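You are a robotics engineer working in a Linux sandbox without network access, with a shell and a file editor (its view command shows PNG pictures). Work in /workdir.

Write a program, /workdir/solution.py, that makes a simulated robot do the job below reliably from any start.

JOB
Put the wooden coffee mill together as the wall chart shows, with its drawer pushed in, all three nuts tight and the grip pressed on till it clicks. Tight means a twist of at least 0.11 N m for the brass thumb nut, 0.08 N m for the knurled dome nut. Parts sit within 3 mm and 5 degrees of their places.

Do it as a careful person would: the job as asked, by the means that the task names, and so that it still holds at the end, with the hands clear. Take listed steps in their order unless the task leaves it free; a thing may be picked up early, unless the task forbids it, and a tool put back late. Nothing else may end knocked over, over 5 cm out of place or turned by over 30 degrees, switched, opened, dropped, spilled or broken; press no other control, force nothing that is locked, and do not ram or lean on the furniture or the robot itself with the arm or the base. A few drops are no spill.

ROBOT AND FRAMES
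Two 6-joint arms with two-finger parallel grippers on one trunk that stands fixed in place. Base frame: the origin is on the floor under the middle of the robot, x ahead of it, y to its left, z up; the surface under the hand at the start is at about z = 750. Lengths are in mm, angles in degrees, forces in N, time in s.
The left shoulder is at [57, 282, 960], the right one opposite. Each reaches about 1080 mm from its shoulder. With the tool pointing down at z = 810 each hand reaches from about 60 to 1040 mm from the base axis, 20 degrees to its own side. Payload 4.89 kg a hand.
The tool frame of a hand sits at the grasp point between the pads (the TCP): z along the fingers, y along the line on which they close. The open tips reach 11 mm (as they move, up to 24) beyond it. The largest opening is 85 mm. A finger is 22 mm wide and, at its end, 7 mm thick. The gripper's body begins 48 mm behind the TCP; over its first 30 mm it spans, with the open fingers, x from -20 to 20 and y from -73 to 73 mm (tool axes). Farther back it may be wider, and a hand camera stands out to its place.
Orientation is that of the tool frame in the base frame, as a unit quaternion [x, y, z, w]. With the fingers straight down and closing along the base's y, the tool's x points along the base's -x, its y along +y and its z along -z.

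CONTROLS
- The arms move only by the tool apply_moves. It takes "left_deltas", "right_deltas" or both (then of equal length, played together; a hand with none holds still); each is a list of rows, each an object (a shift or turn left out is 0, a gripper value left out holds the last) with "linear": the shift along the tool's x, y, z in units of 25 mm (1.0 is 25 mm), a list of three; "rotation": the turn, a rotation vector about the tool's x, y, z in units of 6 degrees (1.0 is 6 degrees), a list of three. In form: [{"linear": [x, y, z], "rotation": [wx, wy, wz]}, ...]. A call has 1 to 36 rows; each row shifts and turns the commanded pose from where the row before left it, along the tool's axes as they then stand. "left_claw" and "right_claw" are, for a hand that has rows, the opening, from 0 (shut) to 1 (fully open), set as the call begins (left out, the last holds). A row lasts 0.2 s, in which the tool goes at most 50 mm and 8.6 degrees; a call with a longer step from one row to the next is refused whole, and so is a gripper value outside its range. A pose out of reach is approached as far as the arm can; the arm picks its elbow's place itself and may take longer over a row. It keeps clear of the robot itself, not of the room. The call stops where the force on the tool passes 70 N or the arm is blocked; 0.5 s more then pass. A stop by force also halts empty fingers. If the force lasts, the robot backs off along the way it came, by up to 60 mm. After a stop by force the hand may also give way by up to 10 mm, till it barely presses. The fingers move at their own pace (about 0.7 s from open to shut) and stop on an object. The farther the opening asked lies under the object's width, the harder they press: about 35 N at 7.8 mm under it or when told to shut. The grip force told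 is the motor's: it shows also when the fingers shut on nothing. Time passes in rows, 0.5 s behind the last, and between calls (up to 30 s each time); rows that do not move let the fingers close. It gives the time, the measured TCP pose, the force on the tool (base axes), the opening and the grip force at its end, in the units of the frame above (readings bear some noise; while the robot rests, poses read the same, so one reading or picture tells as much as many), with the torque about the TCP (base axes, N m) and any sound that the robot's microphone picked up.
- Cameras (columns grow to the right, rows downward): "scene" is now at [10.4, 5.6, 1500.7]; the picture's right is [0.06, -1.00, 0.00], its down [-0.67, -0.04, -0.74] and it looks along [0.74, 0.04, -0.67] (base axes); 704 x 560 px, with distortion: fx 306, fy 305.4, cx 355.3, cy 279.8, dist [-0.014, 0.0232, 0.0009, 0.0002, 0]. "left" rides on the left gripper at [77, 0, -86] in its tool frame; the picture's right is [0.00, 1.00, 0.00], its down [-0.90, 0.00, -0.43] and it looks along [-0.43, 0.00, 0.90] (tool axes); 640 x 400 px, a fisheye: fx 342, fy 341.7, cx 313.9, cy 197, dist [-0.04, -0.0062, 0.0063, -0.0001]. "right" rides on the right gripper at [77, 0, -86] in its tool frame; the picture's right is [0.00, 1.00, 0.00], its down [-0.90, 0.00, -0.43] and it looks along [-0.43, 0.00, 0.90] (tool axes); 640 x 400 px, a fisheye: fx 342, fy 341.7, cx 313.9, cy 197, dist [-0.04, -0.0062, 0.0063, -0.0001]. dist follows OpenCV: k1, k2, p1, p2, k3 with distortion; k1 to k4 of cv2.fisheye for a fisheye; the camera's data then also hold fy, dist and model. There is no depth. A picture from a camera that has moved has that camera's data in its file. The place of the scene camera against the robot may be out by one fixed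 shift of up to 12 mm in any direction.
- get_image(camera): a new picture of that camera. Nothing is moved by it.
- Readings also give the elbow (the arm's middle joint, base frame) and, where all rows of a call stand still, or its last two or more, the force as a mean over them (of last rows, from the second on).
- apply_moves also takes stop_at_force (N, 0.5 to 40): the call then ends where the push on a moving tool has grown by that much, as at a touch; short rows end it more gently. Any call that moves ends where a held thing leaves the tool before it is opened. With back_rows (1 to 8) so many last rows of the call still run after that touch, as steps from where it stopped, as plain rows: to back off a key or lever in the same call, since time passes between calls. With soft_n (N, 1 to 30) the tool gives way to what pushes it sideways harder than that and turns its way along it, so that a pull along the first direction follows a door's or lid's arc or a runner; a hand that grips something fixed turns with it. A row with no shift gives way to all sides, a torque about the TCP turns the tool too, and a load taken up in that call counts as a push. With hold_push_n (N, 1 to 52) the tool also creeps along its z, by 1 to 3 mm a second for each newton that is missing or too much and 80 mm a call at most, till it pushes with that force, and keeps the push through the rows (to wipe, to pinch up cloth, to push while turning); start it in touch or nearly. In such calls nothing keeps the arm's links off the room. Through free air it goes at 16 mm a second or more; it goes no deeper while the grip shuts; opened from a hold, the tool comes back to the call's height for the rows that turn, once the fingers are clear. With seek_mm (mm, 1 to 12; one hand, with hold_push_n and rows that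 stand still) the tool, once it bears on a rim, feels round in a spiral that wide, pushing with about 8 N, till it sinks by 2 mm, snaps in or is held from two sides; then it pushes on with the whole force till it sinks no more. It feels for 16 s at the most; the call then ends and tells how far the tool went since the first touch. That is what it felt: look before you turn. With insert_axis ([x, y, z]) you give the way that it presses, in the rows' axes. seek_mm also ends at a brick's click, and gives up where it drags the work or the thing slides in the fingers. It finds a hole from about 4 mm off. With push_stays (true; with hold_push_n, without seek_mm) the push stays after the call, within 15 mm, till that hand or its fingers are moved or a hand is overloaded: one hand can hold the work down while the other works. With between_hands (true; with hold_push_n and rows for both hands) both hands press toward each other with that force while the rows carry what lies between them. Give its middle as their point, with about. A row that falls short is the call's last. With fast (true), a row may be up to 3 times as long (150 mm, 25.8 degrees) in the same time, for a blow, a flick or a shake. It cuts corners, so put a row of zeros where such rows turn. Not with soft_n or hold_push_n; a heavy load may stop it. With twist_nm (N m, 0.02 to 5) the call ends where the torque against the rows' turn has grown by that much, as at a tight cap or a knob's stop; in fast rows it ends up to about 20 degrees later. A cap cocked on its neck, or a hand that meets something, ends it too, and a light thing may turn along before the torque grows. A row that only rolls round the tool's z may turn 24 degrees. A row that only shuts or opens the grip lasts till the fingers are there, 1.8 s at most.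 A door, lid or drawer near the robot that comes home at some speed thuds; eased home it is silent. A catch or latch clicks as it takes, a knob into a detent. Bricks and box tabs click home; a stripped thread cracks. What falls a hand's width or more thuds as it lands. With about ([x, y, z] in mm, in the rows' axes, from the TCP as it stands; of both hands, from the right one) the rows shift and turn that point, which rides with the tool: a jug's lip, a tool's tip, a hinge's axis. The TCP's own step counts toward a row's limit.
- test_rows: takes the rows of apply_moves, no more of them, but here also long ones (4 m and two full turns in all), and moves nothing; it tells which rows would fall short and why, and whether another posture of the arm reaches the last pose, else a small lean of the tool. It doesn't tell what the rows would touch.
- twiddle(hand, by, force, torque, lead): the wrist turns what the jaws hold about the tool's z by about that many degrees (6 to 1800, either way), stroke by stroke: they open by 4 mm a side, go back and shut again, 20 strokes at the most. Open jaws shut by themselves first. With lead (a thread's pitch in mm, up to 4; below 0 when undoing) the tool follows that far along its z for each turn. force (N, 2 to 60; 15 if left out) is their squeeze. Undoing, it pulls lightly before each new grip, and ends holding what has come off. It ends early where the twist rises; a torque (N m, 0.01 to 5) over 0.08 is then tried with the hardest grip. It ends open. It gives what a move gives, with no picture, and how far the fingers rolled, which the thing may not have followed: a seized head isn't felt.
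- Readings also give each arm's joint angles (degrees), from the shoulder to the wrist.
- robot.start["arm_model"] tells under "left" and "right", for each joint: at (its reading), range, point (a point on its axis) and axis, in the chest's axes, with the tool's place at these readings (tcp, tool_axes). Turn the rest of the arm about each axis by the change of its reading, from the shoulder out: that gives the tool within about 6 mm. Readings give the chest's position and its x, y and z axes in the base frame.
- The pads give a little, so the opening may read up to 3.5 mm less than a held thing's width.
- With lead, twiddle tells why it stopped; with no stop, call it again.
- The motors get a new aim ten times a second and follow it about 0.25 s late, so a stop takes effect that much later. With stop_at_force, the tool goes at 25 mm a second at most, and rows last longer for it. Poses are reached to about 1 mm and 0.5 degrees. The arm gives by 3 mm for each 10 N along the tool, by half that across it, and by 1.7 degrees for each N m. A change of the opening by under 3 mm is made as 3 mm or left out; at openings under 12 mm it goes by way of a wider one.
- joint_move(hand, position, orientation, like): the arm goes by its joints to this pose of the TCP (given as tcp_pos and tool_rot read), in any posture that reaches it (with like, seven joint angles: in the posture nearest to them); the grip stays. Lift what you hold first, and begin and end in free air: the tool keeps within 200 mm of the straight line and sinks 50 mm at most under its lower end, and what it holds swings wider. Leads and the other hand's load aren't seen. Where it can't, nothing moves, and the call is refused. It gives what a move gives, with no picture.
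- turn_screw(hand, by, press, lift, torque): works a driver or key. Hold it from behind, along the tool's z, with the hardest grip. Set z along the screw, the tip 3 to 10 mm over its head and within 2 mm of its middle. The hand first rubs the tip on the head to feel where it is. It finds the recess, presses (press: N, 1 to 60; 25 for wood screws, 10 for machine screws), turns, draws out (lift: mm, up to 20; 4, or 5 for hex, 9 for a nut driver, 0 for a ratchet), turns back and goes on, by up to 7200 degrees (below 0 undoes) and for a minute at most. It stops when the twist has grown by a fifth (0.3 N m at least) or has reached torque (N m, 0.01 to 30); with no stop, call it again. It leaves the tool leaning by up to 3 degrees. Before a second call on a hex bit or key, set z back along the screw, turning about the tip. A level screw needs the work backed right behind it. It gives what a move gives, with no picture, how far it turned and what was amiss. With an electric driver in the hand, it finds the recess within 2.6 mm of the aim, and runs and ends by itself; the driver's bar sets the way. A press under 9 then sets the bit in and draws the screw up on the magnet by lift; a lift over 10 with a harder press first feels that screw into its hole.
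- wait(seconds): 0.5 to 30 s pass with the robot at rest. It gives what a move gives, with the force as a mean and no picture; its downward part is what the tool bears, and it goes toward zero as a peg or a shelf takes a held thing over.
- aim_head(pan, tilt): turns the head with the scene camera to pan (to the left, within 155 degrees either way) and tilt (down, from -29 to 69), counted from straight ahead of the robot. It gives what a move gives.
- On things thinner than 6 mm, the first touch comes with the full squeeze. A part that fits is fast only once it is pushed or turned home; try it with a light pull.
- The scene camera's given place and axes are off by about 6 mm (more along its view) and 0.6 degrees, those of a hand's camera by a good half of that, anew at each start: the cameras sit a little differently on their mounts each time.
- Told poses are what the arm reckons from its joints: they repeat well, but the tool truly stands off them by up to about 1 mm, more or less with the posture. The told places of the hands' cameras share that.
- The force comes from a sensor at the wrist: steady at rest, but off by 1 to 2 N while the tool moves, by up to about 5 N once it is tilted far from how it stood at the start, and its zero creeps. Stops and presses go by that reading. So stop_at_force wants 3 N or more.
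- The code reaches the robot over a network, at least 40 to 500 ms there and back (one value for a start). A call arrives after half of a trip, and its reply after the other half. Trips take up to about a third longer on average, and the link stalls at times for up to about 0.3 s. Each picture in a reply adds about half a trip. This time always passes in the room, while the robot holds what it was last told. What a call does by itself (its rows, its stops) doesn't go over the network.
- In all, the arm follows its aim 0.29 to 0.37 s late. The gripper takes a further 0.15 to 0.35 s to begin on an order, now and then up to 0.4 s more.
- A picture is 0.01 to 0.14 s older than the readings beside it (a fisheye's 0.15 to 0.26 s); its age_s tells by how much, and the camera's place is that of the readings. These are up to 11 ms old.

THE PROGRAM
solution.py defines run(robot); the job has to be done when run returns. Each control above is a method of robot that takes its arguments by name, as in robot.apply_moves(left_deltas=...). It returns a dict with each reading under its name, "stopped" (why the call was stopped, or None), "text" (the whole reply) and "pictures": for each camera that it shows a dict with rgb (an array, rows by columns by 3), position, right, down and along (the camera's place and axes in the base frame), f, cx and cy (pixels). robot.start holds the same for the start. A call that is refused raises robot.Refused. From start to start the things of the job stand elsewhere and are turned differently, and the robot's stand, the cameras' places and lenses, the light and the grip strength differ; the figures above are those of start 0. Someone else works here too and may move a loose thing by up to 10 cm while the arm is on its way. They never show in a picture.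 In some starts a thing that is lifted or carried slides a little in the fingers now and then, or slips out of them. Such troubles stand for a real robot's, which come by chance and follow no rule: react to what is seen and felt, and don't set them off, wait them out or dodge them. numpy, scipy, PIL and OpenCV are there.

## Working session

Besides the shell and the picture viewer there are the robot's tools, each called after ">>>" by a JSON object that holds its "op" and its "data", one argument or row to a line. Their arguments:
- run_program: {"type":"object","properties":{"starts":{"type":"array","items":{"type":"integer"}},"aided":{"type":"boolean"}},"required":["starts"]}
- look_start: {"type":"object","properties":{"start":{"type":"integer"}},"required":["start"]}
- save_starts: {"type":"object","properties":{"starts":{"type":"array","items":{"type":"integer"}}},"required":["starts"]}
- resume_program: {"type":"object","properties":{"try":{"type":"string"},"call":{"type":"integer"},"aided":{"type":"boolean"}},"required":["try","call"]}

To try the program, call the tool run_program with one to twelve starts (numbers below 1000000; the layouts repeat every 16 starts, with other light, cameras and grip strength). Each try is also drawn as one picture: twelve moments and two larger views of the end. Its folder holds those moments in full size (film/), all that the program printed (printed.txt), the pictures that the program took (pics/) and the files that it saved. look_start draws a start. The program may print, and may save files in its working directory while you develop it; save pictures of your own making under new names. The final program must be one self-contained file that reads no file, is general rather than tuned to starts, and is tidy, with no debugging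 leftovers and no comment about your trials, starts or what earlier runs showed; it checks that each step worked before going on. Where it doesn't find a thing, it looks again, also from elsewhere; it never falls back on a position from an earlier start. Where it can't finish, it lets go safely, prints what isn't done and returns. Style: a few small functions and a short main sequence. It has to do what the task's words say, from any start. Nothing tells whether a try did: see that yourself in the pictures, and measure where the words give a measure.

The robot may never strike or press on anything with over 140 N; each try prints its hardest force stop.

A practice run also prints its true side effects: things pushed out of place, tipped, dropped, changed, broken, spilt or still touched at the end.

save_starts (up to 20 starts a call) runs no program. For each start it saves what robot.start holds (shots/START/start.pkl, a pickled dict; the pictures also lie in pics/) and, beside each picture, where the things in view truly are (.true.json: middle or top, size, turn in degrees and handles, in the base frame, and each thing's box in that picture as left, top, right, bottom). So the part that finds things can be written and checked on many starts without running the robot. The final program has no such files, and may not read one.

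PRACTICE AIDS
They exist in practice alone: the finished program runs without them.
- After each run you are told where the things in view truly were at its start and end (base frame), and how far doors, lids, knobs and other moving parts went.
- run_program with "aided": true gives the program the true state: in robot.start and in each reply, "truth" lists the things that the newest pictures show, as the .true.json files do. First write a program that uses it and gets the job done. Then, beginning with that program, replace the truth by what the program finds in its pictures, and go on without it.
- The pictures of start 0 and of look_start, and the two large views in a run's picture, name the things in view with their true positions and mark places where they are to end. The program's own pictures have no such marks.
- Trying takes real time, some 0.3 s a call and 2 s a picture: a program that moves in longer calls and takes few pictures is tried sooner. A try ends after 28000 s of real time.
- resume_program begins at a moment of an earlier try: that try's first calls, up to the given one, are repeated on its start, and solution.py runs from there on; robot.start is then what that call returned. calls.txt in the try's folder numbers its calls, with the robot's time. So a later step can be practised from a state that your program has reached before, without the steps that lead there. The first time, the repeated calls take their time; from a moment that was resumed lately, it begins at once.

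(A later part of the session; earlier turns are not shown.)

```bash
cd /workdir/dev; cat p2_vision.py p4_hand.py
```

```text
# ---------------------------------------------------------------- pictures

# Against the table's colour: log(red / green) and log(green / blue), their spreads, least and most brightness.
WOOD, COPPER, BRASS = (.39, .53, .14, .27, .03, 9), (.65, .68, .33, .28, .03, 9), (.27, 1., .11, .3, .03, 9)
BLACK, STEEL, WHITE = (.03, .08, .16, .2, -1, .3), (-.01, .07, .09, .11, .13, 9), (.01, .08, .06, .09, .5, 9)
GREEN, BARE = (-.1, .24, .11, .11, .03, 9), (0, .01, .06, .06, .3, 9)


class View:
    """A hand camera's picture, with the camera's pose and what stands in its way."""

    def __init__(self, picture, pose, white, blockers=()):
        self.pose, self.eye, self.blockers = pose, pose[:3, 3], list(blockers)
        self.focal, self.centre = np.array([picture['f'], picture['fy']]), np.array([picture['cx'], picture['cy']])
        self.dist = np.r_[picture['dist'][::-1], 1]
        self.colour = cv2.GaussianBlur(picture['rgb'].astype(np.float32), (0, 0), .8) / white.astype(np.float32)
        self.tone = np.sqrt(self.colour + .04)
        self.size = np.array(self.colour.shape[1::-1])
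        gx, gy = (cv2.Sobel(self.tone, -1, *d, scale=1 / 8) for d in ((1, 0), (0, 1)))
        self.noise = max(np.percentile(np.hypot(norm(gx, axis=2), norm(gy, axis=2)), 25), .0015)
        across = [norm(gx * np.cos(a) + gy * np.sin(a), axis=2) for a in np.arange(12) * np.pi / 12]
        ridges = [across[k] - 1.2 * across[k - 6] - .7 * cv2.GaussianBlur(across[k], (0, 0), 4) for k in range(12)]
        self.edginess = [self.strength(ridge).astype(np.float32) for ridge in ridges]
        self.spread = {}

    def strength(self, gradient):
        return np.clip((gradient - self.noise) / (.012 + 2 * self.noise), 0, 1)

    def project(self, points):
        q = (points - self.eye) @ self.pose[:3, :3]
        r = np.hypot(q[..., 0], q[..., 1]) + 1e-9
        angle = np.arctan2(r, q[..., 2])
        return self.centre + self.focal * q[..., :2] * (angle * np.polyval(self.dist, angle ** 2) / r)[..., None]

    def shows(self, uv, margin=4):
        return (uv > margin).all(-1) & (uv < self.size - margin).all(-1) & (norm(uv - self.centre, axis=-1) < 335)

    def read(self, image, uv):
        flat = uv.reshape(len(uv), -1, 2).astype(np.float32)
        return cv2.remap(image, flat, None, cv2.INTER_LINEAR, borderMode=cv2.BORDER_REPLICATE).reshape(*uv.shape[:-1], -1)

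    def cover(self, things):
        """Which pixels the (shape, pose)s cover."""
        mask = np.zeros(self.colour.shape[:2], np.uint8)
        for shape, T in things:
            for piece in shape.pieces:
                corners = carry(T, piece.hull)
                if ((corners - self.eye) @ self.pose[:3, 2]).min() > 0:
                    cv2.fillConvexPoly(mask, cv2.convexHull(self.project(corners).round().astype(np.int32)), 1)
        return mask

    def painted(self, paint, others=()):
        """How much each pixel looks like a paint; not a number where something known is in the way."""
        red, green, blue = np.moveaxis(np.log(self.colour + .03), 2, 0)
        a, b, a_spread, b_spread, least, most = paint
        like = np.exp(-(((red - green - a) / a_spread) ** 2 + ((green - blue - b) / b_spread) ** 2) ** 2 / 2)
        like *= np.clip(np.minimum(self.colour[..., 1] - least, most - self.colour[..., 1]) / .08 + .5, 0, 1)
        like[cv2.dilate(self.cover([*self.blockers, *others]), np.ones((3, 3))) > 0] = np.nan
        return like.astype(np.float32)

    def pick(self, image, points):
        """The image's values where the points show; not a number where they do not."""
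        uv = self.project(points)
        u, v = np.moveaxis(np.clip(uv + .5, 0, self.size - 1).astype(int), -1, 0)
        return np.where(self.shows(uv), image[v, u], np.nan)

    def outline(self, shape, T, others=(), step=None):
        """Edge points of a shape that should show: own coordinates, pixels and normals in the picture."""
        points, ways = shape.edges(T, self.eye, (*self.blockers, *others), step)
        uv = self.project(carry(T, points))
        normals = unit(self.project(carry(T, points + .1 * ways)) - uv)[:, ::-1] * [1, -1]
        keep = self.shows(uv)
        return points[keep], uv[keep], normals[keep]

    def support(self, uv, normals, slack):
        """Mean edge strength under outlines (..., n, 2), each point allowed to be off by slack pixels."""
        if slack not in self.spread:
            kernel = cv2.getStructuringElement(cv2.MORPH_ELLIPSE, (2 * slack + 1,) * 2)
            self.spread[slack] = np.stack([cv2.GaussianBlur(cv2.dilate(e, kernel), (0, 0), .3 + slack / 2)
                                           for e in self.edginess])
        way = np.round(np.arctan2(normals[..., 1], normals[..., 0]) * 12 / np.pi).astype(int) % 12
        u, v = np.moveaxis(np.clip(uv + .5, 0, self.size - 1).astype(int), -1, 0)
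        return self.spread[slack][way, v, u].mean(-1)

    def snap(self, uv, normals, reach):
        """How far along its normal each point has to go to lie on an edge, and how clear that edge is."""
        offsets = np.arange(-reach - .75, reach + .8, .25)
        across = uv[:, None] + offsets[:, None] * normals[:, None]
        tone = sum(self.read(self.tone, across + k * normals[:, None, ::-1] * [1, -1]) for k in (-1, 0, 1)) / 3
        slope, offsets = norm(tone[:, 4:] - tone[:, :-4], axis=2), offsets[2:-2]
        peak = (slope[:, 1:-1] >= slope[:, :-2]) & (slope[:, 1:-1] >= slope[:, 2:])
        merit = peak * np.sqrt(slope[:, 1:-1]) * np.exp(-.7 * (offsets[1:-1] / reach) ** 2)
        rows, best = np.arange(len(uv)), merit.argmax(1)
        return offsets[best + 1], self.strength(slope[rows, best + 1]) * peak[rows, best]


def nudge(T, q, frame):
    """The pose T after a shift q[:3] and a turn q[3:] in the given frame."""
    return frame @ shift(*q[:3]) @ turn(*q[3:]) @ inv(frame) @ T


def fit(shape, T, views, give, axes=np.eye(4), pivot=None, others=(), expected=None, reaches=(5, 3, 2, 1.5)):
    """Pulls a pose onto the edges in the views; returns it and the share of its edges that were seen.

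    give: how far the pose may differ from the expected one, along and about the axes (0 holds it)."""
    expected, give = T if expected is None else expected, np.array(give, float)
    frame = axes.copy()
    frame[:3, 3] = carry(expected, shape.middle if pivot is None else pivot)
    off = inv(frame) @ T @ inv(expected) @ frame
    q, free = np.r_[off[:3, 3], rotvec(off)], np.flatnonzero(give)
    for reach in reaches:
        seen = [(view, *view.outline(shape, nudge(expected, q, frame), others)) for view in views]
        seen = [(view, points, uv, normals, *view.snap(uv, normals, reach)) for view, points, uv, normals in seen
                if len(points) > 5]
        if not seen:
            return T, 0.

        def misses(q):
            pose = nudge(expected, q, frame)
            return np.concatenate([((view.project(carry(pose, points)) - uv) * normals).sum(1) - gone
                                   for view, points, uv, normals, gone, _ in seen])

        clear = np.concatenate([s[5] for s in seen])
        miss = misses(q)
        slopes = np.column_stack([(misses(q + .01 * np.eye(6)[k]) - miss) / .01 * give[k] for k in free])
        step = np.zeros(len(free))
        for scale in (1, .5, .3, .3, .3):
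            weight = clear / (1 + ((miss + slopes @ step) / (scale * reach)) ** 2) ** 2 * min(1, 150 / len(clear))
            step = -np.linalg.solve(slopes.T * weight @ slopes + np.eye(len(free)),
                                    slopes.T * weight @ miss + q[free] / give[free])
        q[free] += step * give[free]
    return nudge(expected, q, frame), float(np.mean(clear * np.exp(-((miss + slopes @ step) / 1.2) ** 2)))


def grid(*axes):
    return np.stack(np.meshgrid(*axes, indexing='ij'), -1).reshape(-1, len(axes))


def span(half, step):
    return np.arange(-int(half / step), int(half / step) + 1) * step


def best_shift(shape, T, views, shifts, slack, others=()):
    """The best supported among shifted copies of a pose, and its support."""
    total, count = np.zeros(len(shifts)), 0
    for view in views:
        points, _, normals = view.outline(shape, T, others, 1.5 + shape.radius / 12)
        if len(points) > 5:
            total += view.support(view.project(carry(T, points) + shifts[:, None]), normals, slack) * len(points)
            count += len(points)
    return shift(*shifts[total.argmax()]) @ T, total.max() / max(count, 1)


def best_place(shape, T, views, half, turns, others=()):
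    """The best supported pose within half a width of T, turned about the upright by one of the angles."""
    middle = shift(*carry(T, shape.middle))
    shifts = grid(*[span(half, max(1., half / 12))] * 2, [0])
    return max((best_shift(shape, nudge(T, [0, 0, 0, 0, 0, a], middle), views, shifts, 2, others) for a in turns),
               key=lambda one: one[1])[0]

# ---------------------------------------------------------------- the hands

DOWN = turn(y=180)
OPEN = 85.


def tool(yaw, tilt=0., roll=0.):
    """Fingers down, tilted towards the heading yaw; the camera rides on the other side."""
    return turn(z=yaw) @ turn(y=-tilt) @ turn(x=roll) @ DOWN


def fingertip(gap):
    """How far the fingers reach beyond the TCP."""
    return np.sqrt(57 ** 2 - (gap / 2 - 5.7) ** 2) - 32.7


def mirrored(boxes):
    return Shape(*[Box(np.multiply(lo, [1, s, 1]), np.multiply(hi, [1, s, 1])) for lo, hi in boxes for s in (-1, 1)])


def finger_boxes(gap):
    g, tip = gap / 2, fingertip(gap)
    return [([-11, g, tip - 40], [11, g + 7.5, tip]), ([-13, g + 5, tip - 50], [13, g + 14, tip - 18]),
            ([-20, g, tip - 62], [20, g + 34, tip - 38])]


class PadEdges(Shape):
    """The edges of the open pads that the hand's own camera sees."""

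    def __init__(self):
        self.middle, self.radius = np.zeros(3), 50
        ends = [((-11, 42.55, -24.5), (-11, 42.55, 9)), ((-9, 42.55, 11), (9, 42.55, 11)), ((11, 43.7, -24.5), (11, 43.7, 9)),
                ((11, 50.05, -24.5), (11, 50.05, 1)), ((11, 44.55, -26.5), (11, 48.55, -26.5))]
        self.lines = np.vstack([line(*np.multiply(pair, [1, s, 1]), 1.) for pair in ends for s in (-1, 1)])

    def edges(self, T, eye, others=(), step=None):
        return self.lines[:, :3], self.lines[:, 3:]


def between(a, b, pace):
    """Poses from a to b, one for each row. The yaw never passes the back, where the wrist would run out."""
    ends = [np.r_[T[:3, 3], Rotation.from_matrix((T @ DOWN)[:3, :3]).as_euler('ZYX', degrees=True)] for T in (a, b)]
    way = ends[1] - ends[0]
    n = int(max(norm(way[:3]) / pace, norm(way[3:]) / min(7.5, pace))) + 1
    return [shift(*q[:3]) @ tool(q[3], -q[4], q[5]) for q in ends[0] + np.outer(np.arange(1, n + 1) / n, way)]


class Mishap(Exception):
    """A step went wrong in a way that another try may mend."""


class Hand:
    """One arm with its camera. load is the part that it holds, held that part's pose in the tool frame."""

    def __init__(self, robot, side):
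        self.robot, self.side, self.outward = robot, side, 1 if side == 'left' else -1
        self.load, self.held, self.heard = None, None, ''
        self.note(robot.start)
        self.aim = self.home = self.pose
        self.calibrate(robot.start['pictures'][side])

    def note(self, reply):
        self.pose = shift(*reply[self.side + '_tcp_pos'])
        self.pose[:3, :3] = Rotation.from_quat(reply[self.side + '_tool_rot']).as_matrix()
        self.gap, self.force = reply[self.side + '_finger_gap'], np.array(reply[self.side + '_force'])
        self.heard += ' '.join(line for line in reply['text'].splitlines() if 'heard' in line)
        return reply

    def calibrate(self, picture):
        """Finds how the camera really sits on the hand from where the open pads show."""
        told = shift(*picture['position'])
        told[:3, :3] = Rotation.from_matrix(np.column_stack([picture[k] for k in ('right', 'down', 'along')])).as_matrix()
        told = inv(self.pose) @ told
        self.white = np.median(picture['rgb'][60:160, 200:440].reshape(-1, 3), 0)
        pads, views = PadEdges(), [View(picture, told, self.white)]
        T, _ = best_shift(pads, np.eye(4), views, grid(span(8, 1), span(8, 1), span(16, 1.5)) @ told[:3, :3].T, 2)
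        T, _ = fit(pads, T, views, [4, 4, 6, .3, .3, .3], told, told[:3, 3], expected=np.eye(4))
        self.mount = inv(T) @ told

    def look(self):
        picture = self.robot.get_image(camera=self.side)['pictures'][self.side]
        return View(picture, self.pose @ self.mount, self.white, [(mirrored(finger_boxes(self.gap)), self.pose)])

    def stretch(self, T):
        """How far the arm has to stretch for a pose, as a share of its length."""
        x, y, z = np.moveaxis(T[..., :3, 3] - 242 * T[..., :3, 2] - [60, 420 * self.outward, 960], -1, 0)
        out = np.sqrt(np.maximum(x ** 2 + y ** 2 - 134 ** 2, 0))
        bearing = np.arctan2(y, x) + self.outward * np.arctan2(134, out)
        pitch = np.arctan2(T[..., 0, 2] * np.cos(bearing) + T[..., 1, 2] * np.sin(bearing), -T[..., 2, 2])
        return np.hypot(out - 100 * np.cos(pitch), z - 100 * np.sin(pitch)) / 817

    def within_reach(self, T):
        """The pose, drawn in towards the shoulder as far as need be."""
        while self.stretch(T) > .985:
            T = shift(*5 * unit([60, 420 * self.outward, 960] - T[:3, 3])) @ T
        return T

    def move(self, *goals, pace=45., gap=None, **options):
        """Goes through the poses; tells whether the hand got to the last one unhindered."""
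        path = [self.aim]
        for goal in goals:
            path += between(path[-1], goal, pace)
        if gap is not None:
            options[self.side + '_claw'] = float(np.clip(gap / OPEN, 0, 1))
        for first in range(0, len(path) - 1, 36):
            piece = path[first:first + 37]
            steps = [inv(a) @ b for a, b in zip(piece, piece[1:])]
            options[self.side + '_deltas'] = [{'linear': (s[:3, 3] / 25).tolist(), 'rotation': (rotvec(s) / 6).tolist()}
                                              for s in steps]
            self.reply = self.note(self.robot.apply_moves(**options))
            self.aim = min(piece, key=lambda T: norm((T - self.pose)[:3, 3])) if self.reply['stopped'] else piece[-1]
            short = (self.pose - self.aim)[:3, 3]
            if norm(short) > .7:
                self.aim = shift(*short) @ self.aim
            if norm(rotvec(inv(self.aim) @ self.pose)) > 1.5:
                self.aim = self.pose
            if self.load and self.gap < self.load.width - min(4.5, self.load.width / 2):
                part = self.give_up_load()
                raise Mishap(f'the {part.name} slipped out of the fingers')
            if self.reply['stopped'] or norm(short) > 8:
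                return False
        return True

    def fingers(self, gap):
        self.move(self.aim, gap=gap)

    def twiddle(self, **options):
        """Turns what is between the fingers, then rolls the open hand back to where it began; returns the report."""
        before = self.reply[self.side + '_joint angles'][-1]
        reply = self.note(self.robot.twiddle(hand=self.side, **options))
        back = (reply[self.side + '_joint angles'][-1] - before) * self.outward
        rows = [{'rotation': [0, 0, back / 6 / (abs(back) // 20 + 1)]}] * int(abs(back) // 20 + 1)
        self.reply = self.note(self.robot.apply_moves(**{self.side + '_deltas': rows}))
        self.aim = self.pose
        return reply['text']

    def give_up_load(self):
        part, self.load = self.load, None
        part.pose = self.pose @ self.held
        return part
```

```bash
cd /workdir/dev; cat p5_search.py p6_bench.py p7_plan.py
```

```text
# ---------------------------------------------------------------- finding things


def paint_share(view, paint, points):
    """The mean likeness of the points (..., n, 3) that show, marked down where few of them do."""
    like = view.pick(paint, points)
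    return np.nansum(like, -1) / np.maximum(np.isfinite(like).sum(-1), .6 * points.shape[-2])


def sweep(shape, view, paint, cells, rests):
    """Tries the resting poses on all the cells; yields the best guess of each tile and pose, with its merit."""
    slack = 2 if shape.radius < 45 else 3
    about = cv2.blur(np.nan_to_num(paint), (int(shape.radius),) * 2)
    cells = cells[view.pick(about, cells + carry(rests[0], shape.middle)) > .1]
    tiles = (cells[:, :2] // 50) @ [1, 1000]
    for tile in np.unique(tiles):
        for T in rests:
            here = cells[tiles == tile]
            share = paint_share(view, paint, here[:, None] + carry(T, shape.core[:20]))
            here, share = here[share > .4], share[share > .4]
            if len(here):
                points, _, normals = view.outline(shape, shift(*here.mean(0)) @ T, step=2 + shape.radius / 10)
                if len(points) > 12:
                    uv = view.project(carry(T, points) + here[:, None])
                    merit = (view.support(uv, normals, slack) - .4 * view.support(uv, normals[:, ::-1] * [1, -1], slack)) * share ** .5
                    yield merit.max(), shift(*here[merit.argmax()]) @ T


def standing_out(view, paint, shape, T):
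    """How well a shape is filled with its paint and set off from calm surroundings in the picture."""
    cover, free = view.cover([(shape, T)]), np.isfinite(paint)
    inside = (cover > 0) & free
    around = (cv2.dilate(cover, np.ones((21, 21))) > cv2.dilate(cover, np.ones((7, 7)))) & free
    if min(inside.sum(), around.sum()) < 30:
        return 0.
    calm = 1 - np.max([edges[around] for edges in view.edginess], 0).mean()
    tones, beside = (view.tone[where][::1 + where.sum() // 150] for where in (inside, around))
    off = tones[:, None] - beside
    alike = abs(off.mean(2)) + 4 * norm(off - off.mean(2, keepdims=True), axis=2) < .07
    distinct = 1 - np.minimum(alike.mean(1) * 6, 1).mean()
    return paint_share(view, paint, carry(T, shape.core)) * calm * (.2 + .8 * distinct) * min(1, 1.3 * inside.sum() / cover.sum())


def judge(part, T, views, paints, others):
    """Fits a guess to the two views that show it best; returns the pose and a score from 0 to 1."""
    shape, core, scores = part.shape, carry(T, part.shape.core), []
    worth = {view: np.isfinite(view.pick(paints[view], core)).mean() / norm(view.eye - core[0]) for view in views}
    best = [view for view in sorted(views, key=worth.get)[-2:] if worth[view] >= .6 * max(worth.values())]
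    give = np.array(part.give(T))
    T = best_place(shape, T, best, 3 + shape.radius / 25, span(give[5], 150 / shape.radius), others)
    for view in best:
        T, score = fit(shape, T, [view], give, others=others)
        scores.append(score * standing_out(view, paints[view], shape, T) ** .5)
    return T, np.mean(scores)


def search(part, views, cells, others, rests, hunches=()):
    """Looks for a part on the cells; returns (pose, score from 0 to 1)s, the likeliest first."""
    paints, tries = {view: view.painted(part.paint, others) for view in views}, [(T, 1.15) for T in hunches]
    for view in views:
        guesses = sorted(sweep(part.shape, view, paints[view], cells, rests), key=lambda guess: -guess[0])
        tries += [(T, 1) for merit, T in guesses[:4] if merit > .6 * guesses[0][0]]
    found = [(T, score * trust) for guess, trust in tries for T, score in [judge(part, guess, views, paints, others)]]
    return sorted(found + [(None, 0.)], key=lambda one: -one[1])


def find_tray(view):
    """The green tray in front of a camera, as its shape and pose."""
    cells = grid(span(250, 1), span(250, 1), [RIM - 2]) + [view.eye[0] + 130, view.eye[1], 0]
    green = (view.pick(view.painted(GREEN), cells) > .5).reshape(501, 501).astype(np.uint8)
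    green = cv2.morphologyEx(cv2.morphologyEx(green, cv2.MORPH_OPEN, np.ones((3, 3))), cv2.MORPH_CLOSE, np.ones((13, 13)))
    blobs = cv2.findContours(green.T.copy(), cv2.RETR_EXTERNAL, cv2.CHAIN_APPROX_SIMPLE)[0]
    for blob in sorted(blobs, key=cv2.contourArea)[-1:]:
        middle, size, angle = cv2.minAreaRect(blob)
        if min(size) > 100:
            x, y = np.array(size) / 2
            rims = [Box([s * (x - 3.5), -y, 0], [s * x, y, RIM - TABLE]) for s in (-1, 1)]
            rims += [Box([-x, s * (y - 3.5), 0], [x, s * y, RIM - TABLE]) for s in (-1, 1)]
            return Shape(Box([-x, -y, 0], [x, y, TRAY - TABLE]), *rims), shift(*(cells[0, :2] + middle), TABLE) @ turn(z=angle)

# ---------------------------------------------------------------- what stands where

SURE, LIKELY = .4, .25


class Bench:
    """The hands and all that is known of the table. Fitted parts go with the mill."""

    def __init__(self, robot):
        self.hands = self.left, self.right = Hand(robot, 'left'), Hand(robot, 'right')
        self.mill, self.parts = Part('body', BODY, WOOD, twins=[0]), mill_parts()
        self.trays, self.bumps, self.first_views, self.middle = [], [], [], None

    def things(self, *but):
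        """The (shape, pose)s of the mill and of the parts that are not in a hand."""
        found = [(part, part.pose if part.fitted is None else self.mill.pose @ part.fitted)
                 for part in (self.mill, *self.parts)]
        return [(part.shape, T) for part, T in found if T is not None and part not in but]

    def on_tray(self, points):
        inside = np.zeros(len(points), bool)
        for shape, T in self.trays:
            inside |= (abs(carry(inv(T), points)[:, :2]) < shape.hull.max(0)[:2]).all(1)
        return inside

    def known_ground(self, points):
        """Which points lie on, between or before the trays, where no stray things stand."""
        (left, _), (right, _) = corners = [(carry(T, shape.hull), T) for shape, T in self.trays]
        far = np.where(points[..., 1] > left[:, 1].min(), left[:, 0].max(), right[:, 0].max())
        front = min(left[:, 0].min(), right[:, 0].min())
        within = (points[..., 1] < left[:, 1].max()) & (points[..., 1] > right[:, 1].min()) & (points[..., 0] < far)
        return within | (points[..., 0] < front - 10)

    def laid_out(self, points):
        """Which points lie where the parts are laid out: on the trays, or on the table before the mill."""
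        ahead = points[:, 0] - self.middle[0, 3]
        return self.on_tray(points) | self.known_ground(points) & (ahead < -65) & (ahead > -240) & (abs(points[:, 1] - self.middle[1, 3]) < 290)

    def cells(self, centre, half, step):
        """Points on the ground round a centre."""
        points = grid(span(half, step), span(half, step), [TABLE]) + [*centre[:2], 0]
        points[self.on_tray(points), 2] = TRAY
        return points

    def nearer_hand(self, T):
        return self.left if T[1, 3] > self.mill.pose[1, 3] else self.right

    def other(self, hand):
        return self.right if hand is self.left else self.left

    def find_mill(self, views, centre, half, yaws=span(30, 7.5), others=()):
        rests = [turn(z=yaw) for yaw in yaws]
        T, score = search(self.mill, views, grid(span(half, 5), span(half, 5), [TABLE]) + [*centre[:2], 0], others, rests)[0]
        if score > LIKELY:
            self.mill.pose = T
        return score > LIKELY

    def check_mill(self, hand, view):
        """Corrects the mill's pose by a view of this hand; tells whether it stood where it was thought to."""
        load = [(hand.load.shape, hand.pose @ hand.held)] if hand.load else []
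        was, give, others = self.mill.pose, [3, 3, 0, 0, 0, 3], self.things(self.mill) + load
        T, score = fit(BODY, was, [view], give, others=others)
        if score > SURE:
            self.mill.pose = T
            return True
        second = self.other(hand).look()
        if fit(BODY, was, [second], give, others=others)[1] > SURE:
            return True
        if not self.find_mill([view, second], was[:3, 3], 130, heading(was[:3, 0]) + span(45, 7.5), load):
            raise Mishap('the mill is not where it was')
        return norm((self.mill.pose - was)[:3, 3]) < 5

    def find(self, part, views, cells, need, lies=None, hunches=()):
        """Looks for a loose part, passing over look-alikes that have been there from the beginning."""
        rests = [T for lie in lies or part.lies for T in part.resting(*lie)]
        found = search(part, views, cells, self.things(part), rests, hunches)[:3]
        T, score = max(((T, score - (score > need and self.fixture(part, T))) for T, score in found), key=lambda one: one[1])
        if score > need:
            part.pose = T
        return score > need

    def fixture(self, part, T):
        """How well a pose away from where the parts were laid out fits the first views, too."""
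        if self.laid_out(carry(T, [part.shape.middle]))[0]:
            return 0.
        return judge(part, T, self.first_views, {view: view.painted(part.paint) for view in self.first_views}, [])[1]

    def free_spot(self, hand, part):
        """A bare place before the tray on this hand's side, well away from other things."""
        shape, T = self.trays[hand is self.right]
        spots = grid(span(40, 20), span(80, 20), [TABLE]) + [carry(T, shape.hull)[:, 0].min() - 100, T[1, 3] + 60 * hand.outward, 0]
        patches = spots[:, None] + grid(span(40, 5), span(40, 5), [0])
        bare = np.fmax.reduce([view.pick(view.painted(BARE), patches) for view in self.first_views])
        room = np.min([norm(spots - carry(T, shape.middle), axis=1) - shape.radius for shape, T in self.things(part)], 0)
        merit = 20 * (bare > .3).mean(1) + np.minimum(room, 80) / 20 - norm(spots - spots.mean(0), axis=1) / 200
        return shift(*spots[merit.argmax()])

# ---------------------------------------------------------------- choosing how to hold a part

TOO_HARD = 60


def opening(part):
    return min(OPEN, part.width + 9)


def hand_points(part):
    """Points on those faces of the hand that can point down, as it opens and shuts on a part."""
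    inner, outer, tip = part.width / 2, opening(part) / 2, fingertip(part.width)
    boxes = [([-11, inner, tip - 20], [11, outer + 7.5, tip], 4), ([-13, inner, tip - 40], [13, outer + 14, tip - 18], 6),
             ([-20, inner, -60], [20, outer + 34, tip - 38], 7), ([-20, 0, -78], [20, min(73, outer + 45), -48], 6),
             ([-42, 0, -160], [42, 45, -78], 14), ([20, 0, -120], [100, 22, -76], 8), ([-60, 0, -300], [60, 70, -160], 35)]
    found = []
    for lo, hi, step in boxes:
        points = grid(*[np.linspace(a, b, int((b - a) / step) + 2) for a, b in zip(lo, hi)])
        found.append(points[(points[:, 0] == lo[0]) | (points[:, 0] == hi[0]) | (points[:, 2] == hi[2])])
    return np.vstack(found + [points * [1, -1, 1] for points in found])


def relief(things, corner):
    """How high the things stand, on a millimetre grid that begins at the corner."""
    heights = np.full((700, 700), TABLE, np.float32)
    hulls = [carry(T, piece.hull) for shape, T in things for piece in shape.pieces]
    for hull in sorted(hulls, key=lambda hull: hull[:, 2].max()):
        cv2.fillConvexPoly(heights, cv2.convexHull((hull[:, :2] - corner).round().astype(np.int32)), hull[:, 2].max())
    return heights


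def hindrance(bench, hand, part, poses):
    """What speaks against coming straight down to each of the tool poses with this part."""
    flat = poses.reshape(-1, 4, 4)
    yaw, leaning = wrap(heading(flat[:, :3, 1].T) - 90), np.degrees(np.arccos(np.clip(-flat[:, 2, 2], -1, 1)))
    cost = leaning / 25 + np.maximum(leaning - 45, 0) / 8 + abs(yaw + 45 * hand.outward) / 200 + 30 * flat[:, 2, 1] ** 2
    stretch, gaze = hand.stretch(shift(z=70) @ flat), flat[:, 2, :3] @ hand.mount[:3, 2]
    cost += 100 * np.maximum(stretch - .95, 0) + 12 * np.maximum(gaze + .45, 0)
    cost[(stretch > .99) | (abs(yaw) > 140) | (leaning > 68) | (abs(flat[:, 2, 1]) > .52)] = np.inf
    corner, points = flat[0, :2, 3] - 350, hand_points(part).astype(np.float32)
    heights = relief(bench.things(part) + bench.trays + bench.bumps, corner)
    layers = [(cv2.dilate(heights, cv2.getStructuringElement(cv2.MORPH_ELLIPSE, (2 * wide + 1,) * 2)) + up, weight)
              for wide, up, weight in ((1, .5, 200), (2, 1, 10), (4, 1.5, 3), (8, 2.5, 1))]
    unknown = ~bench.known_ground(grid(np.arange(700), np.arange(700)) + corner).reshape(700, 700).T
    layers.append((cv2.erode(unknown.astype(np.uint8), np.ones((21, 21))) * (TABLE + 100), 8))
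    for some in np.array_split(np.flatnonzero(np.isfinite(cost)), 30):
        placed = points @ flat[some, :3, :3].transpose(0, 2, 1) + flat[some, None, :3, 3]
        cell = np.clip(placed[..., :2] - corner + .5, 0, 699).astype(int) @ [1, 700]
        for layer, weight in layers:
            cost[some] += weight * np.clip((layer.ravel()[cell] - placed[..., 2]).max(1) / 1.5, 0, 1)
    return cost.reshape(poses.shape[:-2])


def holds(part):
    """Tool poses in a part's frame that grasp it, and how poor a grasp each one is."""
    (low, high), tip = part.band, fingertip(part.width)
    yaws, tilts = (0, 180)[:1 + (len(part.twins) < 2)], (0, 15, -15, 25, -25, 35, -35, 45, -45, 60, -60, 90, -90, 135, -135)
    found, cost = [], []
    for (x, y), yaw, tilt, aside, deep in product(part.spots, yaws, tilts, (0, -6, 6), np.arange(-4, (high - low) / 2 + 6, 1.2)):
        hold = shift(x, y, (low + high) / 2) @ tool(yaw, tilt) @ shift(aside, 0, deep - tip)
        touch = carry(inv(hold), grid([x], [y], np.linspace(low, high, 20)))
        overlap = (high - low) * np.clip(np.minimum(11 - abs(touch[:, 0]), tip - touch[:, 2]) / 6, 0, 1).mean()
        if overlap > .7:
            found.append(hold)
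            cost.append(10 / overlap + abs(aside) / 4 + deep / 30 + (abs(x) > 30))
    return np.array(found), np.array(cost)


def level(part):
    """A part's pose; a round one is spun about its axis till its y axis is level."""
    T = part.pose
    return shift(*T[:3, 3]) @ turn(z=heading(T[:3, 2]) * (1 < lean(T) < 179)) @ turn(y=lean(T)) if part.round else T


def plan_grasp(bench, hand, part, targets):
    """The best tool pose to take a part in, so that it can be set down at one of the targets, and its cost."""
    grips, cost = holds(part)
    picks = level(part) @ part.twins[:, None] @ grips
    cost = cost + hindrance(bench, hand, part, picks) + (2 - picks[..., :3, 1] @ hand.aim[:3, 1]) / 4
    usable = np.flatnonzero(cost.min(0) < TOO_HARD)
    if not len(usable):
        return None, np.inf
    puts = hindrance(bench, hand, part, np.array(targets)[:, None] @ grips[usable])
    picks, cost = picks[:, usable], cost[:, usable] + puts.min(0)
    return picks.reshape(-1, 4, 4)[cost.argmin()], cost.min()
```

```bash
cd /workdir/dev; cat build.sh x_tools.py x_debug.py x_resume.py x_exp.py lg.sh off.py mont.py; cat /tmp/t4.py; ls ../runs | tail -30; nproc
```

```text
#!/bin/bash
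cd /workdir/dev
if [ "$1" = final ]; then cat p[1-9]*.py > ../solution.py; else cat p[1-9]*.py x_tools.py x_debug.py $1 > ../solution.py; fi
python3 -m py_compile ../solution.py && wc -l ../solution.py

# ---- development only
import pickle, os, time
np.set_printoptions(precision=1, suppress=True, linewidth=170)
class Spy:
    def __init__(s, robot, base=0):
        s.robot, s.start, s.n, s.last, s.t, s.truth = robot, robot.start, base, robot.start, 0, []
        s.Refused = robot.Refused
    def __getattr__(s, name):
        def call(**k):
            r = getattr(s.robot, name)(**k); s.n += 1; s.last = r; s.t = r.get('t', s.t)
            if name == 'get_image': s.truth = r.get('truth', []); s.pic = s.n
            elif extra(r['text']):
                side = k.get('hand') or ('left' if 'left_deltas' in k else 'right')
                log('   ', name, {a: b for a, b in k.items() if 'deltas' not in a and a != 'insert_axis'}, np.array(r[side + '_tcp_pos']), 'F', np.array(r[side + '_force']), '|', extra(r['text']))
            return r
        return call
def extra(text):
    return ' / '.join(l for l in text.split('\n') if l.strip() and not l.startswith(('left_', 'right_', 'chest', 'head pan', 't:', 'left joints', 'right joints', 'stops so far'))).replace('the force on the tool changed by as much as was asked; the commanded pose now lies on the row\'s line, as far along as the tool got', 'touch').replace('; the commanded pose is now the measured one', '')[:400]
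SPY = [None]
LOG = []
def log(*a):
    LOG.append(('#%d t%.0f ' % (SPY[0].n, SPY[0].t) if SPY[0] else '') + ' '.join(map(str, a)))
    with open('log.txt', 'a') as f: f.write(LOG[-1] + '\n')
def P(T): return 'None' if T is None else '%s%s' % (T[:3, 3].round(1), rotvec(T).round(1))
def H(T): return '%s y%.0f t%.0f' % (T[:3, 3].round(), wrap(heading(T[:3, 1]) - 90), np.degrees(np.arctan2(-T[2, 0], -T[2, 2])))
def overlay(v, items, name, scale=2):
    im = cv2.resize((255 * np.clip(v.colour[..., ::-1] * .8, 0, 1) ** .65).astype(np.uint8), None, fx=scale, fy=scale, interpolation=cv2.INTER_CUBIC)
    for k, (s, T) in enumerate(items):
        for q in v.outline(s, T, [(a, b) for a, b in items if b is not T])[1]:
            cv2.circle(im, tuple(((q + .5) * scale - .5).round().astype(int)), 1, [(255, 0, 255), (255, 255, 0), (0, 255, 0)][min(k, 2)], -1)
    cv2.imwrite(name + '.jpg', im)
TRUE = {'body': 'coffee mill body', 'drawer': 'grounds drawer', 'bridge': 'black bridge', 'spindle': 'mill spindle', 'grinding ring': 'grinding ring', 'hopper': 'copper hopper',
        'spacer': 'white spacer', 'setting wheel': 'setting wheel', 'crank': 'mill crank', 'left thumb nut': 'brass thumb nut', 'right thumb nut': 'brass thumb nut', 'dome nut': 'knurled dome nut', 'grip': 'wooden crank grip'}

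def wrapf(name, before=None, after=None, owner=None):
    f = getattr(owner, name) if owner else globals()[name]
    def g(*a, **k):
        before and before(*a, **k); r = f(*a, **k); after and after(r, *a, **k); return r
    g.__name__ = name
    setattr(owner, name, g) if owner else globals().__setitem__(name, g)
B = [None]; FITS = []; FOUND = []
def terr(part, T):
    ts = [t for t in SPY[0].truth if t['name'] == TRUE[part.name]]
    if not ts or T is None: return ''
    c = carry(T, part.shape.middle); t = min(ts, key=lambda t: norm(c - t['centre']))
    return 'ERR %s (true z%s yaw %s tilt %s)' % ((c - t['centre']).round(1), t['foot_top_z'][0], t['yaw'], t['tilt'])
def shot(v, items, tag): overlay(v, items, 'o%03d_%s' % (SPY[0].pic, tag.replace(' ', '_')))
wrapf('fit', after=lambda r, shape, T, views, *a, **k: FITS.append((shape, r[0], r[1], views, T)))
wrapf('search', after=lambda r, *a, **k: FOUND.__setitem__(slice(None), r))
def found(r, bench, part, views, cells, need, *a, **k):
    log('  find', part.name, r, 'need', need, [round(float(s), 2) for T, s in FOUND[:4]], P(part.pose if r else FOUND[0][0]), terr(part, part.pose if r else FOUND[0][0]))
    if len(views) == 1 and FOUND[0][0] is not None: shot(views[0], [(part.shape, part.pose if r else FOUND[0][0])], 'find_' + part.name)
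wrapf('find', after=found, owner=Bench)
wrapf('find_mill', after=lambda r, b, *a, **k: log('  find_mill', r, [round(float(s), 2) for T, s in FOUND[:3]], P(b.mill.pose), terr(b.mill, b.mill.pose)), owner=Bench)
def checked_mill(r, b, hand, view):
    f = FITS[0]; log('  mill', r, '%.2f' % f[2], 'moved', (f[1] - f[4])[:2, 3], P(b.mill.pose), terr(b.mill, b.mill.pose))
    shot(view, ([(hand.load.shape, hand.pose @ hand.held)] if hand.load else []) + [(BODY, b.mill.pose)] + [(p.shape, b.mill.pose @ p.fitted) for p in b.parts if p.fitted is not None], 'mill')
wrapf('check_mill', before=lambda *a: FITS.clear(), after=checked_mill, owner=Bench)
def checked_load(r, hand, view):
    was = FITS[0][4]; d = inv(hand.pose) @ (hand.pose @ hand.held) @ inv(was) @ hand.pose; m = carry(inv(hand.pose) @ was, hand.load.shape.middle)
    log('  load', hand.load.name, r, [round(f[2], 2) for f in FITS], 'shift', carry(d, m) - m, 'turn', rotvec(d), 'gap', hand.gap, terr(hand.load, hand.pose @ hand.held))
    if not r or FITS[0][2] < .3: shot(view, [(hand.load.shape, hand.pose @ hand.held), (hand.load.shape, was)], 'load')
wrapf('check_load', before=lambda *a: FITS.clear(), after=checked_load)
wrapf('plan_grasp', after=lambda r, bench, hand, part, targets: log('  plan', part.name, hand.side, '%.1f' % r[1], *([H(r[0]), 'tips', carry(inv(part.pose) @ r[0], [0, 0, fingertip(part.width)])] if r[0] is not None else [])))
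wrapf('lower', after=lambda r, hand, goal, *a: log('  lower', r, H(goal), 'off', (hand.pose - goal)[:3, 3], 'F', hand.force))
wrapf('find_thread', after=lambda r, hand, goal, *a: log('  thread', r, H(goal), 'off', (hand.pose - goal)[:3, 3], 'F', hand.force))
def seated(r, bench, hand, part):
    f = FITS[-1]; log('  seated', part.name, r, part.fitted is not None, '%.2f' % f[2], P(inv(bench.mill.pose @ part.seat) @ f[1]), terr(part, bench.mill.pose @ part.seat))
wrapf('on_seat', after=seated)
wrapf('touch_top', after=lambda r, bench, hand, part, *a: log('  touch', part.name, '%.1f' % r))
wrapf('drawer_gap', after=lambda r, bench, hand, part: log('  gap %.1f' % r, '%.2f' % FITS[-1][2], terr(part, bench.mill.pose @ part.seat)))
STRAYS = {}
def strays(v, hand):
    for t in SPY[0].truth:
        if t['name'] not in TRUE.values():
            key = min([k for k in STRAYS if k[0] == t['name'] and norm(np.subtract(STRAYS[k], t['centre'])) < 20] or [(t['name'], len(STRAYS))], key=lambda k: norm(np.subtract(STRAYS.get(k, t['centre']), t['centre'])))
            if key in STRAYS and 1.5 < norm(np.subtract(STRAYS[key], t['centre'])) and 'ball' not in t['name']: log('  STRAY', t['name'], STRAYS[key], '->', t['centre'])
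            STRAYS[key] = t['centre']
wrapf('look', after=strays, owner=Hand)
COUNT, LOOKS, HOME = [0], [], [os.path.basename(os.getcwd()), None]
wrapf('look', after=lambda v, hand: LOOKS.append((v.pose, hand.side)), owner=Hand)
def begin(bench, step, part):
    B[0] = bench; COUNT[0] += 1
    if 'STATE' in globals(): HOME[:] = STATE['run'], STATE['views']
    elif HOME[1] is None: HOME[1] = [(side, k + 2, pose) for k, (pose, side) in enumerate(LOOKS) if any(v.pose is pose for v in bench.first_views)]
    if step is not clear_lane:
        log('STEP', step.__name__, part.name, 'wall %.0f' % (time.time() - T0))
        hs = [h.__dict__.pop('robot') for h in bench.hands]; fv = bench.first_views
        for v in fv: v.spread = {}
        try: pickle.dump(dict(n=SPY[0].n, count=COUNT[0] - 1, run=HOME[0], views=HOME[1], mill=bench.mill.pose, parts=[(p.pose, p.fitted, p.seat) for p in bench.parts], hands=[{k: v for k, v in h.__dict__.items() if k not in ('reply', 'load')} for h in bench.hands],
                              trays=[(s.hull.max(0), T) for s, T in bench.trays], middle=bench.middle), open('s%03d.pkl' % SPY[0].n, 'wb'))
        finally:
            for h, r in zip(bench.hands, hs): h.robot = r
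wrapf('persist', before=begin)
_init = Mishap.__init__
def mishap(s, *a): _init(s, *a); log('MISHAP', *a, '| last fit %.2f' % FITS[-1][2] if FITS else '')
Mishap.__init__ = mishap
T0 = time.time()
_run = run
def run(robot):
    SPY[0] = Spy(robot)
    try: _run(SPY[0])
    finally: log('END wall %.0f' % (time.time() - T0))
# ---- resume from a pickled step: build.sh x_resume.py after setting RESUME in /workdir/dev/resume.txt ("run call")
import glob, json
RUN, N = open('/workdir/dev/resume.txt').read().split()[:2]
STATE = pickle.load(open('/workdir/runs/%s/s%03d.pkl' % (RUN, int(N)), 'rb'))
def _campose(p):
    T = shift(*p['position']); T[:3, :3] = Rotation.from_matrix(np.column_stack([p[k] for k in ('right', 'down', 'along')])).as_matrix(); return T
def _hand_init(s, robot, side):
    s.__dict__.update(STATE['hands'][side == 'right']); s.robot, s.load, s.reply = robot, None, robot.start
    s.__dict__.setdefault('home', shift(560, 250 * s.outward, 1080) @ DOWN); s.note(robot.start)
Hand.__init__ = _hand_init
def survey(bench):
    SPY[0].n = int(N); bench.mill.pose, bench.middle = STATE['mill'], STATE['middle']
    for p, (pose, fitted, seat) in zip(bench.parts, STATE['parts']): p.pose, p.fitted, p.seat = pose, fitted, seat
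    for (x, y, z), T in STATE['trays']:
        rims = [Box([s * (x - 3.5), -y, 0], [s * x, y, RIM - TABLE]) for s in (-1, 1)] + [Box([-x, s * (y - 3.5), 0], [x, s * y, RIM - TABLE]) for s in (-1, 1)]
        bench.trays.append((Shape(Box([-x, -y, 0], [x, y, TRAY - TABLE]), *rims), T))
    for side, k, pose in STATE['views']:
        f = sorted(glob.glob('/workdir/runs/%s/pics/*_[lr]*.png' % STATE['run']))[k]; p = json.load(open(f[:-4] + '.json')); p['rgb'] = cv2.imread(f)[..., ::-1].copy()
        h = bench.hands[side == 'right']; bench.first_views.append(View(p, pose, h.white, [(mirrored(finger_boxes(85)), pose @ inv(h.mount))]))
    COUNT[0] = 0
_persist = persist
def persist(bench, step, part):
    if COUNT[0] < STATE['count']: COUNT[0] += 1
    else: _persist(bench, step, part)
def carry_drawer_in(bench, drawer):
    before, halfway = shift(-160, 0, 12), shift(-120, 0, 12)
    look_at_front(bench, bench.nearer_hand(drawer.pose))
    hand = fetch(bench, drawer, [bench.mill.pose @ shift(-106, 0, 12)])
    travel(bench, hand, bench.mill.pose @ before @ inv(hand.held))
    check_load(hand, hand.look())
    def where(): return (inv(bench.mill.pose) @ hand.pose @ hand.held)[:3, 3]
    for y, z in ((0, 1.5), (0, 2.2), (0, 3), (0, 4), (0, .8), (0, 0), (1.5, 1.5), (3, 1.5), (-1.5, 1.5), (-3, 1.5)):
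        way = bench.mill.pose @ shift(0, y, z)
        hand.move(way @ before @ inv(hand.held), pace=5)
        out = [where()]
        for k in range(3):
            ok = hand.move(shift(-120 - where()[0]) @ hand.aim, pace=2, stop_at_force=3.5); out += [where(), hand.force]
            if ok or where()[0] < -145: break
        log('  TRY', y, z, *out)
        hand.move(shift(-160 - where()[0]) @ hand.aim, pace=5)
    hand.look(); log([(t['name'], t['centre'], t['foot_top_z'], t['tilt']) for t in SPY[0].truth if t['name'] in ('grounds drawer', 'coffee mill body')])
    raise SystemError
#!/bin/bash
# lg.sh run from to : compact log lines between two call numbers
awk -v a=$2 -v b=$3 '{n=substr($1,2)+0; if (n>=a && n<=b) print}' /workdir/runs/$1/log.txt | sed -e "s/{'hand'.*torque': \(0\.[0-9]*\)}/\1/" -e 's/the twist at the wrist rose to the torque asked for/TIGHT/' -e 's/apply_moves //' -e "s/'stop_at_force'/saf/" -e 's/stopped in row/row/' -e 's/  */ /g' | cut -c1-${4:-190}
"""Offline helpers: rebuild views of a run."""
import glob, json, sys, time, re
for f in sorted(glob.glob('/workdir/dev/p[1-9]*.py')) + ['/workdir/dev/x_tools.py']: exec(compile(open(f).read(), f, 'exec'))
_s = pickle.load(open('/workdir/shots/0/start.pkl', 'rb'))
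def campose(p):
    T = shift(*p['position']); T[:3, :3] = Rotation.from_matrix(np.column_stack([p[k] for k in ('right', 'down', 'along')])).as_matrix(); return T
_T = shift(*_s['left_tcp_pos']); _T[:3, :3] = Rotation.from_quat(_s['left_tool_rot']).as_matrix()
NOMINAL = inv(_T) @ campose(_s['pictures']['left'])
def picture(run, n, side=None):
    f = glob.glob('/workdir/runs/%s/pics/%03d_%s.png' % (run, n, side or '[lr]*'))[0]
    p = json.load(open(f[:-4] + '.json')); p['rgb'] = cv2.imread(f)[..., ::-1].copy(); p['side'] = f.split('_')[-1][:-4]; return p
HANDS = {}
def hand_of(run, side):
    if (run, side) not in HANDS:
        h = Hand.__new__(Hand); p = picture(run, 0, side); h.pose = campose(p) @ inv(NOMINAL); h.calibrate(p); h.side, h.outward, h.load = side, 1 if side == 'left' else -1, None; HANDS[run, side] = h
    return HANDS[run, side]
def view_of(run, n, gap=85):
    p = picture(run, n); h = hand_of(run, p['side']); h.pose = campose(p) @ inv(NOMINAL)
    v = View(p, h.pose @ h.mount, h.white, [(mirrored(finger_boxes(gap)), h.pose)]); v.tool = h.pose; return v
def numbers(run): return sorted({int(os.path.basename(f)[:3]) for f in glob.glob('/workdir/runs/%s/pics/*_[lr]*.png' % run)} - {0})
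def pic(run, call):
    """The picture number of a get_image call."""
    calls = [int(l.split()[0]) for l in open('/workdir/runs/%s/calls.txt' % run) if 'get_image' in l]
    return numbers(run)[calls.index(call)]
import cv2,sys,numpy as np
def mont(fs,out,cols=2,scale=1.5,flip=True,crop=None,label=True):
    ims=[]
    for f in fs:
        im=cv2.imread(f) if isinstance(f,str) else f
        if flip: im=im[::-1,::-1].copy()
        if crop: im=im[crop[1]:crop[3],crop[0]:crop[2]]
        im=cv2.resize(im,None,fx=scale,fy=scale,interpolation=cv2.INTER_CUBIC)
        if label and isinstance(f,str): cv2.putText(im,f.split('/')[-1][:-4],(5,18),0,0.6,(0,255,255),2)
        ims.append(im)
    h=max(i.shape[0] for i in ims); w=max(i.shape[1] for i in ims)
    ims=[cv2.copyMakeBorder(i,0,h-i.shape[0],0,w-i.shape[1],0) for i in ims]
    while len(ims)%cols: ims.append(np.zeros_like(ims[0]))
    cv2.imwrite(out,np.vstack([np.hstack(ims[i:i+cols]) for i in range(0,len(ims),cols)]))
exec(open('/workdir/dev/off.py').read())
from mont import mont
TR = {'023_start74': (-94, -91), '023_start70': (-87, -90), '023_start71': (-89, -88), '023_start73': (-90, -91), '023_start79': (-92, -90), '023_start65': (-91, -92)}
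ims = []
for run, (cy, my) in TR.items():
    L = open('/workdir/runs/%s/log.txt' % run).read().splitlines()
    n1 = [int(l.split()[0][1:]) for l in L if 'STEP slide' in l][-1]
    st = pickle.load(open('/workdir/runs/%s/s%03d.pkl' % (run, n1), 'rb')); M = st['mill']
    p = picture(run, pic(run, n1)); h = Hand.__new__(Hand); h.__dict__.update(st['hands'][1]); h.pose = campose(p) @ inv(NOMINAL)
    v = View(p, h.pose @ h.mount, h.white, [(mirrored(finger_boxes(85)), h.pose)])
    parts = mill_parts(); things = [(BODY, M)] + [(q.shape, M @ f) for q, (a, f, s) in zip(parts, st['parts']) if q.name != 'crank']
    T0 = M @ st['parts'][9][1]; out = ['%.1f' % heading(T0[:3, 0])]
    G = Shape(*CRANK.pieces[:3], Lathe(GRIP.pieces[0].outline, shift(68, 0, 5.7)), Lathe(DOME_NUT.pieces[0].outline, shift(z=9)))
    for shape, oth, give in ((CRANK, things, [2, 2, 1, 2, 2, 4]), (CRANK, things[:-1], [2, 2, .5, 1, 1, 4]), (G, things[:-2], [2, 2, .5, 1, 1, 4])):
        T, s = fit(shape, M @ shift(z=155) @ turn(z=heading(T0[:3, 0]) - heading(M[:3, 0])), [v], give, pivot=np.zeros(3), others=oth); out.append('%.1f (%.2f) %s' % (heading(T[:3, 0]), s, (T - M)[:3, 3]))
    print(run, 'true', cy, 'mill', my + 90, 'est mill %.1f' % heading(M[:3, 0]), '|', ' | '.join(out))
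    overlay(v, [(G, T)], '/tmp/c_' + run); ims.append('/tmp/c_' + run + '.jpg')
mont(ims[:2], '/tmp/a.png', scale=.6, flip=False)
017_start24
017_start25
017_start26
017_start27
018_start28
018_start29
018_start30
018_start31
019_start32
019_start35
019_start40
019_start44
020_start35
020_start38
020_start40
020_start44
021_start48
021_start55
021_start59
021_start61
022_start61
023_start64
023_start65
023_start70
023_start71
023_start73
023_start74
023_start75
023_start79
024_start71
2
```

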